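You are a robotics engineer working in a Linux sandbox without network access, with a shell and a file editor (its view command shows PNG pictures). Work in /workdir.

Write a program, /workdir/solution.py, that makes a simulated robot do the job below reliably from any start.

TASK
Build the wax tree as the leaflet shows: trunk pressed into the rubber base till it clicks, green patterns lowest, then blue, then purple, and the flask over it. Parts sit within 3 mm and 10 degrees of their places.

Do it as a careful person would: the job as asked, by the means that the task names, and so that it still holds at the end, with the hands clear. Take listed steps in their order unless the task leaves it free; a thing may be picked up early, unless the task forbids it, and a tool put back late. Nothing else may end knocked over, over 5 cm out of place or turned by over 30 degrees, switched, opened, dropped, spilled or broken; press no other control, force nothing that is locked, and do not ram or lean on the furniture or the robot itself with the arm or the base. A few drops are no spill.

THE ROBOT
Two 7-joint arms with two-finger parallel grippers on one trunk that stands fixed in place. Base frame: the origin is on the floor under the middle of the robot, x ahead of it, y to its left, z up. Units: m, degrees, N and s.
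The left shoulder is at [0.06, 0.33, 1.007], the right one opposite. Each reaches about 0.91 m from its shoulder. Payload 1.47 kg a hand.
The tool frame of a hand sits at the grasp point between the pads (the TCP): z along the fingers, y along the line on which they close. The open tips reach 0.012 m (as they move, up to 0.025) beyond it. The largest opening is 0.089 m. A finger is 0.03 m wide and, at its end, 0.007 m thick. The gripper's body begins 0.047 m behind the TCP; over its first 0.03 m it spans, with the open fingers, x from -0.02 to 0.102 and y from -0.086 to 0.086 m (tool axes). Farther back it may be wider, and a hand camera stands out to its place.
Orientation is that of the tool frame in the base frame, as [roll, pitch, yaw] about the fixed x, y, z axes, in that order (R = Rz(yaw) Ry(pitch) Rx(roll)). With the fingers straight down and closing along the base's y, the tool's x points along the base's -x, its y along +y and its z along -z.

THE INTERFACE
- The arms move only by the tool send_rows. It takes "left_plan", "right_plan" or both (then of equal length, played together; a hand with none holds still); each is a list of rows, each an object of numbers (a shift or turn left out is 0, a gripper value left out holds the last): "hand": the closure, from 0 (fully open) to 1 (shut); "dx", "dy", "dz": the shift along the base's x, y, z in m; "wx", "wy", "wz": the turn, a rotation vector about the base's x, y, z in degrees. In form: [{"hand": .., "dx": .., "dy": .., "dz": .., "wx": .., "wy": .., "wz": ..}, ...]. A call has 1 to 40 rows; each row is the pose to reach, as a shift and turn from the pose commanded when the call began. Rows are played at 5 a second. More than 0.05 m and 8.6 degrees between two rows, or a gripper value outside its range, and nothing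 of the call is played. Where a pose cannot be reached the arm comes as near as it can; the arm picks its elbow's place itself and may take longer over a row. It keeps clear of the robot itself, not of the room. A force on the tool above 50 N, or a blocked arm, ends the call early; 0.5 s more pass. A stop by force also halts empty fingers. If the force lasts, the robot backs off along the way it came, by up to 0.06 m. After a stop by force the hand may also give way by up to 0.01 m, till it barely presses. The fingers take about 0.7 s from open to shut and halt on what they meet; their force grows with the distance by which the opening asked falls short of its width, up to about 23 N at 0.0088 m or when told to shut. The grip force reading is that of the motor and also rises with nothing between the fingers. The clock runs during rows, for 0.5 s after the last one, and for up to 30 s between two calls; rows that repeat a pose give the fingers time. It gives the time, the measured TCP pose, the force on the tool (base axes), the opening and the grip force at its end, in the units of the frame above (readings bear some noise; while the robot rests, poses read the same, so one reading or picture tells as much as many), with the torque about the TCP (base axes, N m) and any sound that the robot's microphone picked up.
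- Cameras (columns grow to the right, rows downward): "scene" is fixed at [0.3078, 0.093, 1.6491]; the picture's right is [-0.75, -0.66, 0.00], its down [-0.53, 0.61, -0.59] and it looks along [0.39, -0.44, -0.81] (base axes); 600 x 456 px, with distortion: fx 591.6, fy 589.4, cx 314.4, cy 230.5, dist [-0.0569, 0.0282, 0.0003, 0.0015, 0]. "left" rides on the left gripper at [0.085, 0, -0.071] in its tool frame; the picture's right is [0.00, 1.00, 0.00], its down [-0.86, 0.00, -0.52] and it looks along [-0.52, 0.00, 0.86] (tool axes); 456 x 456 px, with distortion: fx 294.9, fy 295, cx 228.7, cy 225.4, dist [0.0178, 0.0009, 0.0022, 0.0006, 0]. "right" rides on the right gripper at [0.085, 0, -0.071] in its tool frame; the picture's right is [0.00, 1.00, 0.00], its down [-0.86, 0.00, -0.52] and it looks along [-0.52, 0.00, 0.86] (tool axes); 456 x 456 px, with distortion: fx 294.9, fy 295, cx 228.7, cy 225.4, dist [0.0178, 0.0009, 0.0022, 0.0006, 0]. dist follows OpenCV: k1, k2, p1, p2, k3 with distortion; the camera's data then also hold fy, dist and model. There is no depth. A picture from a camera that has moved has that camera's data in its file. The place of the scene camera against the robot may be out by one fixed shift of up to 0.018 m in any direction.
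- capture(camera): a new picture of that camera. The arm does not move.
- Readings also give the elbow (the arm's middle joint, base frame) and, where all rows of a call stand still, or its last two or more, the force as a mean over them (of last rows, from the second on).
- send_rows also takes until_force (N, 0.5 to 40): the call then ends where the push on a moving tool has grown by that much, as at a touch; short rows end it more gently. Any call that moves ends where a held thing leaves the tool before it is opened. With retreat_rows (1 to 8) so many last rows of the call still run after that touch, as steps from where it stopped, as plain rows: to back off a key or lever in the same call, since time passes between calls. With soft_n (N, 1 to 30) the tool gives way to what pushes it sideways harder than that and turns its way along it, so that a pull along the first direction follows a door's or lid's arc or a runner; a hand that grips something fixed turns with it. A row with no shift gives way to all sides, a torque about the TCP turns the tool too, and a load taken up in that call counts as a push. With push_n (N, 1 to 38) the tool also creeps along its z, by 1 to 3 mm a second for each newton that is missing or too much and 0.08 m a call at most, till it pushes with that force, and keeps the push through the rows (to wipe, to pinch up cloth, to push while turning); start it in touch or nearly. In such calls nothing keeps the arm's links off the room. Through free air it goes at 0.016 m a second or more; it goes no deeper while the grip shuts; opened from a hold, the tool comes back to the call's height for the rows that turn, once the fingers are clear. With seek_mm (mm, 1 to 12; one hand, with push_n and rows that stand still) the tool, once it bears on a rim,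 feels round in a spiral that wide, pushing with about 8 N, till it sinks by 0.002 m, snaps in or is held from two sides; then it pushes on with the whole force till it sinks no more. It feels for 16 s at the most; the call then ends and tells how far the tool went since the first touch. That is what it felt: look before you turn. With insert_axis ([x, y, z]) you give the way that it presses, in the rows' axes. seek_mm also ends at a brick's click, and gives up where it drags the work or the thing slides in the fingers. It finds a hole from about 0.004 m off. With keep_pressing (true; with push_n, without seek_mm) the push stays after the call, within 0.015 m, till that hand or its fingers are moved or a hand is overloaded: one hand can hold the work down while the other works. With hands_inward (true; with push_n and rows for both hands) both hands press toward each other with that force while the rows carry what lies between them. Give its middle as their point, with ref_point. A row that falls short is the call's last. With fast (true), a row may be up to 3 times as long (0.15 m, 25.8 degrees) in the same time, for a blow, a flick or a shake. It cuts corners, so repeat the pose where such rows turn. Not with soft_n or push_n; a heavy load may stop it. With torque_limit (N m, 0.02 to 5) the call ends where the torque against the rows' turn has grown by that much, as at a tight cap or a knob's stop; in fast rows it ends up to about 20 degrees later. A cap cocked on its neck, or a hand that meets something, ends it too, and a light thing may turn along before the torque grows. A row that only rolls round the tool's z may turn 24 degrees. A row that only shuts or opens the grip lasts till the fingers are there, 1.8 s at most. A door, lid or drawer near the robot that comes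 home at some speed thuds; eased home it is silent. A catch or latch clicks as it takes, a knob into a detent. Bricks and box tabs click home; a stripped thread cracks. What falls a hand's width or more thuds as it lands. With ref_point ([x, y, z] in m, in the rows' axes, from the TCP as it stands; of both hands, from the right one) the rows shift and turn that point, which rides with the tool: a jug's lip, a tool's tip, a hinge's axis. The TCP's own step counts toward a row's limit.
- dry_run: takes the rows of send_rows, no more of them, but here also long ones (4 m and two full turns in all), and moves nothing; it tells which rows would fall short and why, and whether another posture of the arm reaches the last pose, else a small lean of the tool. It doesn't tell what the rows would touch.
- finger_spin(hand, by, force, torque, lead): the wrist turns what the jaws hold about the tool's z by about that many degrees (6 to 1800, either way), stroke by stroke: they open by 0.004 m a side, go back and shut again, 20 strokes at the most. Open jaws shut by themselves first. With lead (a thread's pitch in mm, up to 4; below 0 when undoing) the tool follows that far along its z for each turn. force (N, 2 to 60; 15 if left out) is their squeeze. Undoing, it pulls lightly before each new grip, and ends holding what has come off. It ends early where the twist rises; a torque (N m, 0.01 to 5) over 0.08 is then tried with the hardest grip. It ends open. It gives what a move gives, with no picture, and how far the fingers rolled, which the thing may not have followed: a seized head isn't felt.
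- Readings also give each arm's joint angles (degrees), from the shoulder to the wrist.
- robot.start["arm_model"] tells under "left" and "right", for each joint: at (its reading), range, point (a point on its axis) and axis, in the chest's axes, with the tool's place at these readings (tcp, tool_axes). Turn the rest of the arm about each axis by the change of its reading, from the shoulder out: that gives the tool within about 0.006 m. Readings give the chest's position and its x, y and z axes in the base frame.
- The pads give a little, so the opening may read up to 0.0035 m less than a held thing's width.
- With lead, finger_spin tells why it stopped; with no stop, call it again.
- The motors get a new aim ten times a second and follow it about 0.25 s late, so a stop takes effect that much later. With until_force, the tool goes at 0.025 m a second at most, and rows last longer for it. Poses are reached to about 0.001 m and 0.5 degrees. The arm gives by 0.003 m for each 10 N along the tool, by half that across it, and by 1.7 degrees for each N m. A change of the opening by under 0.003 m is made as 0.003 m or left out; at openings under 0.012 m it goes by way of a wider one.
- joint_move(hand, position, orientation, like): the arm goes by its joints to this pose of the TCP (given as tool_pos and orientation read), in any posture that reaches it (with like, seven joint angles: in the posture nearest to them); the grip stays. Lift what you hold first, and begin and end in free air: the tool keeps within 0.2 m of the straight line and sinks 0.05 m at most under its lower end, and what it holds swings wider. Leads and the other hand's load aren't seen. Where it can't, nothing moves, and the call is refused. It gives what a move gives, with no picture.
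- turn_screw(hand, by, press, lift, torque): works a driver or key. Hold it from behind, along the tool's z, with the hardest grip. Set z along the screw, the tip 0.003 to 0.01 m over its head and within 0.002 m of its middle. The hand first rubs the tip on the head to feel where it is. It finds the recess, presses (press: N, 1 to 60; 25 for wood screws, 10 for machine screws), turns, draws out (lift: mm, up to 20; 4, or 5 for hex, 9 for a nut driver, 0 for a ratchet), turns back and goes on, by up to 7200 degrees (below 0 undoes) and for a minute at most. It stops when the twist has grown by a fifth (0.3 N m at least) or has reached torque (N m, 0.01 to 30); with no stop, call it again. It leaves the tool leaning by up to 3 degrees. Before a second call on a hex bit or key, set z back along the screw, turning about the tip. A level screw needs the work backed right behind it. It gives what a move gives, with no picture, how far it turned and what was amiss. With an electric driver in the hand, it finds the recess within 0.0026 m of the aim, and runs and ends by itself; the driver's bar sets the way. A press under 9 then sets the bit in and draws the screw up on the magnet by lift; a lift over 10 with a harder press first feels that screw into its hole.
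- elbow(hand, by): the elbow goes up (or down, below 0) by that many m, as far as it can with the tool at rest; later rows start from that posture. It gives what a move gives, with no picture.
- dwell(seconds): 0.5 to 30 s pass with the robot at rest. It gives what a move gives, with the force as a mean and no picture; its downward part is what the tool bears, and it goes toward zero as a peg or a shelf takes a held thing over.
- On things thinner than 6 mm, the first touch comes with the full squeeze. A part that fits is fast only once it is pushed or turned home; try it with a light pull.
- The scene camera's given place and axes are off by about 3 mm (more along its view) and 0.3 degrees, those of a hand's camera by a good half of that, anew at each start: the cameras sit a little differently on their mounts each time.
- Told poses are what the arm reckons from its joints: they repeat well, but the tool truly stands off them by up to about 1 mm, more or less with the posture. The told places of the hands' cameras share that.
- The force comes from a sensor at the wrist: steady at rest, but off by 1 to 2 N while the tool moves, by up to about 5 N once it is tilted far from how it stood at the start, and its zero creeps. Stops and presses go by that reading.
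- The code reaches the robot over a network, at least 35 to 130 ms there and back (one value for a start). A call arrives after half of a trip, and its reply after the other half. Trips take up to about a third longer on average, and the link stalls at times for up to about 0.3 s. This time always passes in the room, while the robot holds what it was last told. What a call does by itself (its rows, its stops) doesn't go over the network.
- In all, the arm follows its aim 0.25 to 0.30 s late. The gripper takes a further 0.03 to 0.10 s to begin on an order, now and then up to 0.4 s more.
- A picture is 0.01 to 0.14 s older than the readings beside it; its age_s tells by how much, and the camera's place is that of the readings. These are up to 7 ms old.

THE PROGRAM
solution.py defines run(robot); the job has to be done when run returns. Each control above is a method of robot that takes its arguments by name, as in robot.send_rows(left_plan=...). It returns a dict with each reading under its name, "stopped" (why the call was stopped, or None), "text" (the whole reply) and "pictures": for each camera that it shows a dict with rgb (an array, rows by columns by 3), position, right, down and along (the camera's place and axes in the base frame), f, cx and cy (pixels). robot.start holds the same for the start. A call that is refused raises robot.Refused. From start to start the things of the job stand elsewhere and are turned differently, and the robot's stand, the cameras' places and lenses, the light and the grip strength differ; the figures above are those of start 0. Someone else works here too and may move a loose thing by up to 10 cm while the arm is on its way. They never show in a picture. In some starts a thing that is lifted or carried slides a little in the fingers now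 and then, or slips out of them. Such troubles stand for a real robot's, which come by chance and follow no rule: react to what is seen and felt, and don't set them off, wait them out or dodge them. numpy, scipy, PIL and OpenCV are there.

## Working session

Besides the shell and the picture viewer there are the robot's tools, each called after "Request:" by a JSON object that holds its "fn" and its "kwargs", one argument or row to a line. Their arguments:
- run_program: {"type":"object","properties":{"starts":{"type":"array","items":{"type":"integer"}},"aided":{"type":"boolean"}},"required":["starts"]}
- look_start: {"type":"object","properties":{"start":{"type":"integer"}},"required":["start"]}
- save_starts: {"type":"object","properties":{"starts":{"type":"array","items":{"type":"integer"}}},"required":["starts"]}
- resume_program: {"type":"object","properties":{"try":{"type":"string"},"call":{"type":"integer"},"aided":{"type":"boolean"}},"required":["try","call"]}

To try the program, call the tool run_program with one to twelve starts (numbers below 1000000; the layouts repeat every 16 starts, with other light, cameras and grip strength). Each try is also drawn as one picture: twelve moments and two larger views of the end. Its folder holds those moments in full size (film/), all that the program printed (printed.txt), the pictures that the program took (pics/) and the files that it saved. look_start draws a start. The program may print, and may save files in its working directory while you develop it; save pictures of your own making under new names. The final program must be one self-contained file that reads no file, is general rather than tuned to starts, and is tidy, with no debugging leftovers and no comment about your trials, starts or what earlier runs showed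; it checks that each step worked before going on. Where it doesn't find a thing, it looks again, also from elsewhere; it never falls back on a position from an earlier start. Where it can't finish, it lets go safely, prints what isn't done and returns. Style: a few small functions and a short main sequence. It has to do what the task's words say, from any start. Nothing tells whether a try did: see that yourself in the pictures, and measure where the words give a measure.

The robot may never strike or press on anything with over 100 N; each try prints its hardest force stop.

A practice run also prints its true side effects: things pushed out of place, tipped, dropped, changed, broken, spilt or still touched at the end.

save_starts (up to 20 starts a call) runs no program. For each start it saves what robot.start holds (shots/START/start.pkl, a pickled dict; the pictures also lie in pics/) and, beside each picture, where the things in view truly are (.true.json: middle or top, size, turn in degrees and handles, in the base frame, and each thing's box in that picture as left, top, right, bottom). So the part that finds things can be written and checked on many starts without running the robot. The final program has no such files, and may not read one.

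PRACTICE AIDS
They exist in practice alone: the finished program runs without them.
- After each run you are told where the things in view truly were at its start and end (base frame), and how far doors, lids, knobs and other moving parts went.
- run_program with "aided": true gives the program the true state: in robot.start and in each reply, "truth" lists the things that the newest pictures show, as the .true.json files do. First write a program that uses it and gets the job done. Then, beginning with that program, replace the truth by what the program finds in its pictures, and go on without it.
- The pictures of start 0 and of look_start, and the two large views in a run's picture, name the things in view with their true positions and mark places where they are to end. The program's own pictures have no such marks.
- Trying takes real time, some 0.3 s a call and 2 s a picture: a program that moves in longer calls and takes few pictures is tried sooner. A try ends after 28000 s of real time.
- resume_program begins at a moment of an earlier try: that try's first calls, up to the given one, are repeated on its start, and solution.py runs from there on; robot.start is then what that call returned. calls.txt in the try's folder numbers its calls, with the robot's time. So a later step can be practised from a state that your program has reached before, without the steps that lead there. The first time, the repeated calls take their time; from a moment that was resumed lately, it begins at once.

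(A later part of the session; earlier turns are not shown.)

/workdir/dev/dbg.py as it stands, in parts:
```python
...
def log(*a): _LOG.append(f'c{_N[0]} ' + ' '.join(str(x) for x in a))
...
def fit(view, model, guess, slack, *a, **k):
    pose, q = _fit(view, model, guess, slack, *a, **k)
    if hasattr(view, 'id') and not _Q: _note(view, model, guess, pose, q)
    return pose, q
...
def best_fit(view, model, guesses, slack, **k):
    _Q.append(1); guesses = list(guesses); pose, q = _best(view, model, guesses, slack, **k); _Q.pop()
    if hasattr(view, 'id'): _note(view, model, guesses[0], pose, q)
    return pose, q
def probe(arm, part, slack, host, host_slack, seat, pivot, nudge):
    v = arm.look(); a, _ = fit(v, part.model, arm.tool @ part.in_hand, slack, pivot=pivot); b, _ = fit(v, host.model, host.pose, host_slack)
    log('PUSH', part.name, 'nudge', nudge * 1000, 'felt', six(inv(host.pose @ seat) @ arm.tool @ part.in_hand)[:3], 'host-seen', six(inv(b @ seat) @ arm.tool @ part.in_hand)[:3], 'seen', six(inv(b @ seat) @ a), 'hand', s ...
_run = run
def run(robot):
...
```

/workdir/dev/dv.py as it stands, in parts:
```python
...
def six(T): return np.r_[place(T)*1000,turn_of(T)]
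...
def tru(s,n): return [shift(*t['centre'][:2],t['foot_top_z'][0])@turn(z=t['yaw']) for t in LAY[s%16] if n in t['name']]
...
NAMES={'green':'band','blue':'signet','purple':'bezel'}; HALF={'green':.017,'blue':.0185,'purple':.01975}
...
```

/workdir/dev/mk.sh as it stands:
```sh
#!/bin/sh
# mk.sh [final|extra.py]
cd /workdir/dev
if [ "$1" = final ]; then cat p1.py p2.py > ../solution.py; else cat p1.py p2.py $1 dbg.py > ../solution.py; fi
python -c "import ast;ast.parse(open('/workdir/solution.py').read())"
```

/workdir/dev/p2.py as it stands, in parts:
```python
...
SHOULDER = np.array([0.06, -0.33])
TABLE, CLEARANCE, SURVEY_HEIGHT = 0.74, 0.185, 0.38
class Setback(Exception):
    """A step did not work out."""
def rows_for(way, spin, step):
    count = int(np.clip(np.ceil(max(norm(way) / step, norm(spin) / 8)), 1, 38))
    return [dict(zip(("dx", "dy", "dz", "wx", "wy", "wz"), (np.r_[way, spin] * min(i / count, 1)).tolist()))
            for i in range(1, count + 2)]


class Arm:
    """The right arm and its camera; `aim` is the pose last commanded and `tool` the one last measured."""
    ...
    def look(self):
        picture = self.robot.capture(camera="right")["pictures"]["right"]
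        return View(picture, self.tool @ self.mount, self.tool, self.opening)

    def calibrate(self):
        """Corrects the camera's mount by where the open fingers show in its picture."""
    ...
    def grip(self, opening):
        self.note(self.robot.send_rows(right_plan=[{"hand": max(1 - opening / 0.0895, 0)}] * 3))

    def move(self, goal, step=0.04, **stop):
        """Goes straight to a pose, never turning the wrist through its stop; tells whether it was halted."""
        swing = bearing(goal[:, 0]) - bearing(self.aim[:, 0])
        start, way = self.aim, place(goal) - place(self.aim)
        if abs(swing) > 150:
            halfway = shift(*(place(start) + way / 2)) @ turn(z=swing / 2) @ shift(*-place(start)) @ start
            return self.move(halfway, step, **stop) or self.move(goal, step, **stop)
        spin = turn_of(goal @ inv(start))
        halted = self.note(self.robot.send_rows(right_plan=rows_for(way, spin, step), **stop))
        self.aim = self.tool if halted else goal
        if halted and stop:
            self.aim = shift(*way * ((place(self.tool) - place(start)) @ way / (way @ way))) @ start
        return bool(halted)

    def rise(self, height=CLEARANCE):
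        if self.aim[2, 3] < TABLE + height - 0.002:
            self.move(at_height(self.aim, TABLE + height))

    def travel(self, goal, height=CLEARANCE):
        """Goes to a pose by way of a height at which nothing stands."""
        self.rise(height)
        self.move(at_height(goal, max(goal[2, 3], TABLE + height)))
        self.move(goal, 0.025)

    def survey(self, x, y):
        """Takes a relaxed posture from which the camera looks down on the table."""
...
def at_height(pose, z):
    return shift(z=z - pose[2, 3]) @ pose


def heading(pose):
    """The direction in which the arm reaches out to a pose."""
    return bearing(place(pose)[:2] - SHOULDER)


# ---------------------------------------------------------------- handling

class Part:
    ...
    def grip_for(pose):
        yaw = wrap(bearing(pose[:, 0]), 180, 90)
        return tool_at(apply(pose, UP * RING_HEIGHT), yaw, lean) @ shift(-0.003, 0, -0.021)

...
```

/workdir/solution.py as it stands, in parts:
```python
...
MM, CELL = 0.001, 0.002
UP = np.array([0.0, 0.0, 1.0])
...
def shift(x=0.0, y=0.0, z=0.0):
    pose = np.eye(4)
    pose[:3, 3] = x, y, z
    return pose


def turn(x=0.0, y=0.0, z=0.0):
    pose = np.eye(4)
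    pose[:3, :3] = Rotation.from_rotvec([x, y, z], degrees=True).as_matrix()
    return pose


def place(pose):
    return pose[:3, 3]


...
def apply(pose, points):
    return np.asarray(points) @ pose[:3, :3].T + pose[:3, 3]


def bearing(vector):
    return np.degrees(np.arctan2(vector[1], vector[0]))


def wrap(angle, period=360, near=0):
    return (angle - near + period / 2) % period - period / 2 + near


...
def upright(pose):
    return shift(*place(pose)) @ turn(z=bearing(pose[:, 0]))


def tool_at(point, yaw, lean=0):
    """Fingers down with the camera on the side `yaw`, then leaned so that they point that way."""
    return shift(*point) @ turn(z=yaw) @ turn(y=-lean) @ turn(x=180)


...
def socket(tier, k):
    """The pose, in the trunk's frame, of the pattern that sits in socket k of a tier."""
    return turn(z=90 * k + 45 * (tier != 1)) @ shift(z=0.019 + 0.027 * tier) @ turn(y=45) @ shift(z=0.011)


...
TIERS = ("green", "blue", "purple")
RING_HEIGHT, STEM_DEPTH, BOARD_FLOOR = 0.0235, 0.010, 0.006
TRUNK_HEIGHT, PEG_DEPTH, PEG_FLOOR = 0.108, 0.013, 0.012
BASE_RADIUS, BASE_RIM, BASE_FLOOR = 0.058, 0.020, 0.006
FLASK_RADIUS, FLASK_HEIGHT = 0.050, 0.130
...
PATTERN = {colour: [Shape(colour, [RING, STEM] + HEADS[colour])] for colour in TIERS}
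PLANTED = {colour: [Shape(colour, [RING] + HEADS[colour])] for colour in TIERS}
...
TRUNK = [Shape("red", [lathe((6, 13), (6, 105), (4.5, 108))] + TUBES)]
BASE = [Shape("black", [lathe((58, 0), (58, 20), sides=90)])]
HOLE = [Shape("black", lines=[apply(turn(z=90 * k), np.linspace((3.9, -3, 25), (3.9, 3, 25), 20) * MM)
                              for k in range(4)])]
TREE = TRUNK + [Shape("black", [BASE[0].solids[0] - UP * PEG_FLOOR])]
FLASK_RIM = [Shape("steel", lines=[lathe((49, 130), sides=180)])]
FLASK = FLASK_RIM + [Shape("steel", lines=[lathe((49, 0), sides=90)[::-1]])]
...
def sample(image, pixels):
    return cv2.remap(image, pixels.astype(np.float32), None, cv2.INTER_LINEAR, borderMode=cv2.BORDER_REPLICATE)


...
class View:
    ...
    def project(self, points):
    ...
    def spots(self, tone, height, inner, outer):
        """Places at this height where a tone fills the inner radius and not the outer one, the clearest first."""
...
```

```bash
cd /workdir/dev; python - <<'E'
s=open('p2.py').read()
s=s.replace('''        self.aim = self.tool if halted else goal
        if halted and stop:''','''        fell_short = norm(place(self.tool) - place(goal)) > 0.002 + norm(self.force) * 0.0004
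        self.aim = self.tool if halted or fell_short else goal
        if halted and stop:''')
s=s.replace('''    def travel(self, goal, height=CLEARANCE):
        """Goes to a pose by way of a height at which nothing stands."""
        self.rise(height)
        self.move(at_height(goal, max(goal[2, 3], TABLE + height)))
        self.move(goal, 0.025)
''','''    def travel(self, goal, height=CLEARANCE):
        """Goes to a pose by way of a height at which nothing stands."""
        self.rise(height)
        if goal[2, 3] < TABLE + height:
            self.move(at_height(goal, TABLE + height))
        self.move(goal, 0.025)
''')
s=s[:s.index("# ---------------------------------------------------------------- handling")]
s=s.rstrip('\n')+'''


def spare_reach(tool):
    """By how much the arm could stretch beyond a pose of the tool."""
    wrist = apply(tool, UP * -0.247) - (*SHOULDER, 1.007)
    return 0.65 - np.hypot(wrist @ tool[:3, 2], norm(np.cross(wrist, tool[:3, 2])) - 0.076)


# ---------------------------------------------------------------- handling

# How a held part goes into its seat: the height from which it is aimed, the height at which it enters,
# the force that counts as a touch, how far it may lie off in the hand, and the height at which it is held.
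Joint = namedtuple("Joint", "standoff depth force slack pivot")
PEG = Joint(0.035, PEG_DEPTH, 4, [3, 0.7, 3, 1, 5, 4], 0.1)
STALK = Joint(0.030, STEM_DEPTH, 3, [3, 0.7, 0.3, 1.5, 2.5, 1], RING_HEIGHT)
SKIRT = Joint(0.130, BASE_RIM - BASE_FLOOR, 5, [3, 3, 2, 2, 2, 0], FLASK_HEIGHT)
NUDGES = np.array([(0, 0), (0, 0), (0, 1), (0, -1), (1, 0), (-1, 0), (1, 1), (-1, -1), (1, -1), (-1, 1)]) * MM


class Part:
    """A thing of the job: its model, the height of its foot, the mark that shows it from afar, and its pose."""

    def __init__(self, name, model, foot, mark, slack, side):
        self.name, self.model, self.foot, self.mark, self.slack, self.side = name, model, foot, mark, slack, side
        self.pose = self.in_hand = None

    def find(self, arm, allowed=lambda spot: True):
        tone, height, inner, outer = self.mark
        for x, y in product((0.62, 0.54), sorted((-0.2, -0.4, -0.6), key=lambda y: abs(y - self.side))):
            arm.survey(x, y)
            view = arm.look()
            for spot in filter(allowed, view.spots(tone, self.foot + height, inner, outer)[:, :2]):
                guesses = [shift(*spot, self.foot) @ turn(z=yaw) for yaw in range(0, 180, 22)]
                pose, score = best_fit(view, self.model, guesses, [8, 8, 0, 0, 0, 30], reaches=(6, 4, 2, 2))
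                if score > 0.7:
                    self.pose, self.side = pose, y
                    return
        raise Setback(f"no {self.name} can be found")

    def track(self, view):
        """Follows the part in a new picture; tells whether it is still there."""
        pose, score = fit(view, self.model, upright(self.pose), self.slack, (14, 10, 6, 3, 2), self.mark[1])
        if score > 0.45:
            self.pose = pose
        return score > 0.45


def take(arm, part, grip_for, opening, hover=0.03):
    arm.grip(opening)
    arm.travel(shift(z=hover) @ grip_for(part.pose))
    if not part.track(arm.look()):
        raise Setback(f"the {part.name} has moved")
    goal = grip_for(part.pose)
    arm.move(shift(z=hover - 0.008) @ goal)
    if arm.move(goal, 0.004, until_force=6):
        raise Setback(f"the hand met something at the {part.name}")
    arm.grip(0)
    if arm.opening < 0.004:
        raise Setback(f"the fingers missed the {part.name}")
    part.in_hand = inv(arm.tool) @ part.pose


def held_pose(arm, view, part, joint):
    pose, score = fit(view, part.model, arm.tool @ part.in_hand, joint.slack, (20, 14, 10, 6, 3, 2), joint.pivot)
    if score < 0.45 or arm.opening < 0.004:
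        raise Setback(f"the {part.name} slipped")
    return pose


def insert(arm, part, joint, host, seat):
    """Brings the held part over its seat, a pose in the host's frame, and pushes it in along its axis."""
    def tool_for(height, nudge=(0, 0)):
        return host.pose @ seat @ shift(*nudge, height) @ inv(held)

    held, farther = part.in_hand, 0.0
    arm.travel(tool_for(joint.standoff), 0.14 + norm(place(held)))
    for nudge in NUDGES:
        view = arm.look()
        pose = held_pose(arm, view, part, joint)
        if not host.track(view):
            raise Setback(f"the {host.name} has moved")
        sight = place(pose) - place(view.camera)
        held = inv(arm.tool) @ shift(*sight * farther) @ pose
        arm.move(tool_for(joint.standoff - 0.005, nudge))
        if not arm.move(tool_for(joint.depth + 0.005, nudge), 0.005, until_force=joint.force):
            arm.move(tool_for(-0.004, nudge), MM, until_force=joint.force)
        height = (inv(host.pose @ seat) @ arm.tool @ held)[2, 3]
        probe(arm, part, host, seat, held, nudge, farther)
        if height < joint.depth * 0.45:
            return
        farther += np.clip(joint.depth - 0.0005 - height, -0.003, 0.003) / (sight @ pose[:3, 2])
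        arm.move(tool_for(joint.standoff, nudge), 0.008)
    raise Setback(f"the {part.name} won't go in")


def nearest_turn(pose, period, yaw):
    """The pose turned about its own axis by whole periods, so that it heads nearest to a yaw."""
    return pose @ turn(z=wrap(bearing(pose[:, 0]), period, yaw) - bearing(pose[:, 0]))


def top_grip(pose, period, yaw):
    return tool_at(apply(pose, UP * (TRUNK_HEIGHT + 0.012)), wrap(bearing(pose[:, 0]), period, yaw))


def let_go(arm, gap=0.007):
    arm.grip(arm.opening + gap)
    arm.move(arm.aim @ shift(z=-0.03), 0.006)


# ---------------------------------------------------------------- the job

def set_trunk(arm):
    base = Part("base", BASE, TABLE, ("black", BASE_RIM, 53, 63), [5, 5, 3, 0, 0, 1], -0.4)
    base.find(arm)
    arm.travel(tool_at(place(base.pose) + UP * 0.1, 0))
    view = arm.look()
    if not base.track(view):
        raise Setback("the base has moved")
    guesses = [base.pose @ turn(z=yaw) for yaw in (0, 30, 60)]
    base.pose, score = best_fit(view, HOLE, guesses, [0.5, 0.5, 0, 0, 0, 90], reaches=(3, 3, 2, 2, 2))
    base.model = BASE + HOLE
    trunk = Part("trunk", TRUNK, base.pose[2, 3] + 0.007, ("red", 0.058, 4, 28), [5, 5, 2, 2, 2, 8], -0.6)
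    trunk.find(arm)
    take(arm, trunk, lambda pose: top_grip(pose, 90, 0), 0.035)
    base.pose = nearest_turn(base.pose, 90, bearing(trunk.pose[:, 0]))
    seat = shift(z=PEG_FLOOR)
    arm.move(shift(z=0.02) @ arm.aim, 0.004)
    insert(arm, trunk, PEG, base, seat)
    for _ in range(25):
        if "snap" in arm.heard or arm.force[2] > 40:
            break
        arm.move(shift(z=-0.0015) @ arm.aim)
    if "snap" not in arm.heard:
        raise Setback("the trunk didn't click")
    arm.move(at_height(arm.aim, arm.tool[2, 3]))
    let_go(arm, 0.02)
    tree = Part("tree", TREE, base.pose[2, 3] + PEG_FLOOR, ("black", BASE_RIM - PEG_FLOOR, 53, 63), [4, 4, 2, 0.4, 0.4, 6], -0.4)
    tree.pose = base.pose @ seat
    return tree


def empty_sockets(arm, tree, tier):
    arm.travel(tool_at(place(tree.pose) + (-0.03, 0, 0.175), 0, 25))
    arm.grip(0.09)
    view = arm.look()
    if not tree.track(view):
        tree.find(arm)
        raise Setback("the tree has moved")
    rings = np.array([apply(tree.pose @ socket(tier, k), [(x * MM, 0, 0.029) for x in range(-6, 7)]) for k in range(4)])
    return [k for k in range(4) if sample(view.tone(TIERS[tier]), view.project(rings))[k].mean() < 0.4]


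def approach_yaw(tree, tier, k):
    """The yaw of the hand that fills a socket, counted from the arm's heading."""
    return wrap(bearing(-(tree.pose @ socket(tier, k))[:, 2]) - heading(tree.pose))


def turn_tree(arm, tree, angle, k=0, period=90):
    take(arm, tree, lambda pose: top_grip(pose @ turn(z=45 + 90 * k), period, -angle / 2), 0.025)
    arm.move(shift(z=0.004) @ arm.aim, 0.002)
    outward = place(arm.aim)[:2] - SHOULDER
    spot = SHOULDER + outward * min(1, 0.655 / norm(outward))
    arm.move(tool_at((*spot, arm.aim[2, 3]), bearing(arm.aim[:, 0]) + angle))
    arm.move(shift(z=-0.008) @ arm.aim, MM, until_force=3)
    tree.pose = upright(arm.tool @ tree.in_hand)
    let_go(arm, 0.012)


def present_socket(arm, tree, tier, empty):
    """Chooses an empty socket, and turns the tree if the hand can't get at it."""
    yaws = {k: approach_yaw(tree, tier, k) for k in empty}
    first = min(empty, key=lambda k: ((k - 1) % 4 in empty, abs(wrap(yaws[k] + 70))))
    if tier < 2:
        handy = [k for k in empty if -85 < yaws[k] < 30]
        if handy:
            return handy[0]
        turn_tree(arm, tree, wrap(-68 - yaws[first]))
    elif len(empty) == 4:
        return max((k for k in empty if abs(yaws[k]) < 91), key=lambda k: abs(yaws[k]))
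    elif len(empty) == 3 and abs(yaws[first] + 90) > 6:
        turn_tree(arm, tree, wrap(-90 - yaws[first]), first - 1, 180)
    return first


def pattern_grip(pose, side, lean):
    yaw = wrap(bearing(pose[:, 0]), 180, side)
    return tool_at(apply(pose, UP * RING_HEIGHT), yaw, lean) @ shift(-0.003, 0, -0.021)


def choose_grip(pose, tree):
    """The yaw and lean of a grip on a pattern that is within reach and keeps the camera off the tree."""
    def merit(choice):
        tool = shift(z=0.03) @ pattern_grip(pose, *choice)
        body = apply(tool, [(x, 0, -0.07) for x in (0, 0.04, 0.08)])
        room = norm((body - place(tree.pose))[:, :2], axis=1).min() - 0.1
        return min(spare_reach(tool), room, 0.01)

    yaw = wrap(bearing(pose[:, 0]), 180, 70)
    return max(product((yaw, wrap(yaw + 180)), (-10, 0, -20)), key=merit)


def set_pattern(arm, tree, tier, k):
    colour = TIERS[tier]
    foot = tree.foot - PEG_FLOOR + BOARD_FLOOR
    pattern = Part(f"{colour} pattern", PLANTED[colour], foot, (colour, RING_HEIGHT, 2, 17), [5, 5, 0, 1, 1, 10], -0.2)
    pattern.find(arm, lambda spot: norm(spot - SHOULDER) < 0.79 and norm(spot - place(tree.pose)[:2]) > 0.075)
    yaw, lean = choose_grip(pattern.pose, tree)
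    take(arm, pattern, lambda pose: pattern_grip(pose, yaw, lean), 0.025)
    centre = apply(pattern.in_hand, UP * RING_HEIGHT) * [1, 0, 1]
    pattern.in_hand = shift(*centre) @ turn(y=180 - lean) @ shift(z=-RING_HEIGHT)
    pattern.model = PATTERN[colour]
    arm.move(shift(z=0.016) @ arm.aim, 0.004)
    insert(arm, pattern, STALK, tree, socket(tier, k))
    let_go(arm)


def fill_tier(arm, tree, tier):
    for _ in range(6):
        empty = empty_sockets(arm, tree, tier)
        if not empty:
            return
        set_pattern(arm, tree, tier, present_socket(arm, tree, tier, empty))
    raise Setback(f"the {TIERS[tier]} patterns don't stay in")


def rim_grip(pose):
    yaw = heading(pose) - 10
    return tool_at(place(pose) + apply(turn(z=yaw), (0, 0.049, FLASK_HEIGHT - 0.017)), yaw, 40) @ shift(z=-0.014)


def set_flask(arm, tree):
    flask = Part("flask", FLASK_RIM, tree.foot - PEG_FLOOR, ("steel", FLASK_HEIGHT, 45, 54), [5, 5, 2, 0, 0, 0], -0.6)
    flask.find(arm, lambda spot: norm(spot - place(tree.pose)[:2]) > 0.1)
    take(arm, flask, rim_grip, 0.04, 0.06)
    flask.model = FLASK
    arm.move(shift(z=0.02) @ arm.aim, 0.004)
    flask.in_hand = inv(arm.tool) @ held_pose(arm, arm.look(), flask, SKIRT)
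    yaw = wrap(bearing(tree.pose[:, 0]), 90, -35) + bearing((arm.tool @ flask.in_hand)[:, 0]) - bearing(arm.tool[:, 0])
    insert(arm, flask, SKIRT, tree, shift(z=BASE_FLOOR - PEG_FLOOR) @ turn(z=yaw - bearing(tree.pose[:, 0])))
    arm.grip(arm.opening + 0.012)
    arm.move(shift(z=0.06) @ arm.aim, 0.008)
    arm.grip(0.09)
    arm.travel(tool_at(place(tree.pose) + (-0.03, 0, 0.22), 0, 25))
    view = arm.look()
    fit(view, FLASK_RIM, tree.pose @ shift(z=BASE_FLOOR - PEG_FLOOR), [5, 5, 10, 3, 3, 0], pivot=FLASK_HEIGHT)


def persist(step, arm, *details):
    for _ in range(3):
        try:
            return step(arm, *details)
        except Setback as setback:
            print(setback)
            if 0.004 < arm.opening < 0.014:
                raise
            arm.rise()
    raise Setback("no way")


def run(robot):
    arm = Arm(robot)
    robot.send_rows(left_plan=rows_for(np.subtract((0.36, 0.36, 1.1), robot.start["left_tool_pos"]), np.zeros(3), 0.04))
    arm.survey(0.74, -0.3)
    arm.calibrate()
    tree = persist(set_trunk, arm)
    for tier in range(3):
        persist(fill_tier, arm, tree, tier)
    persist(set_flask, arm, tree)
'''
open('p2.py','w').write(s)
s=open('dbg.py').read()
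a=s.index("def probe("); b=s.index("_run = run")
s=s[:a]+'''def probe(arm, part, host, seat, held, nudge, farther):
    log('PUSH', part.name.split()[0], 'nudge', nudge * 1000, 'felt', six(inv(host.pose @ seat) @ arm.tool @ held)[:3].round(1), 'farther %.3f' % farther, 'hand', six(inv(part.in_hand) @ held).round(1))
_print = print
def print(*a): log('PRINT', *a); _print(f'c{_N[0]}', *a)
'''+s[b:]
open('dbg.py','w').write(s)
E
./mk.sh; python - <<'E'
import sys; sys.path.insert(0,'/workdir/dev'); sys.path.insert(0,'/workdir')
from dv import *
import solution as S
class T: pass
for s in range(16):
    t=T(); t.pose=tru(s,'base')[0]; o=[]
    for n in NAMES.values():
        for g in tru(s,n):
            y,l=S.choose_grip(g,t); tool=shift(z=.03)@S.pattern_grip(g,y,l); sp=S.spare_reach(tool); room=norm((apply(tool,[(x,0,-.07) for x in(0,.04,.08)])-place(t.pose))[:,:2],axis=1).min()
            if sp<.01 or y<0 or l!=-10 or room<.11: o.append((n[:3],round(y),l,round(sp*1000),round(room*1000)))
    print(s,o,'flask',round(1000*S.spare_reach(S.at_height(S.rim_grip(tru(s,'flask')[0]),1.015))))
E
```

```text
0 [] flask 24
1 [] flask 76
2 [] flask 42
3 [] flask 106
4 [] flask 131
5 [] flask 100
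6 [('sig', 82, 0, 33, 275), ('bez', -98, -10, 11, 193), ('bez', 82, 0, 11, 238), ('bez', 82, 0, 27, 197)] flask 61
7 [('bez', 69, 0, 29, 320)] flask 69
8 [('bez', 68, 0, 21, 252)] flask 102
9 [('sig', 82, 0, 23, 346), ('bez', -98, -20, 20, 248), ('bez', -98, -10, 18, 218), ('bez', 82, 0, 19, 264)] flask 82
10 [('bez', 74, 0, 20, 281)] flask 57
11 [('sig', 72, 0, 29, 349), ('bez', -108, -10, 19, 251), ('bez', 72, 0, 20, 296)] flask 57
12 [] flask 5
13 [] flask 36
14 [('sig', 55, 0, 33, 290), ('bez', -125, -10, 36, 190), ('bez', 55, 0, 37, 233)] flask 30
15 [('bez', -94, -10, 15, 216), ('bez', 86, 0, 14, 263)] flask 69
```

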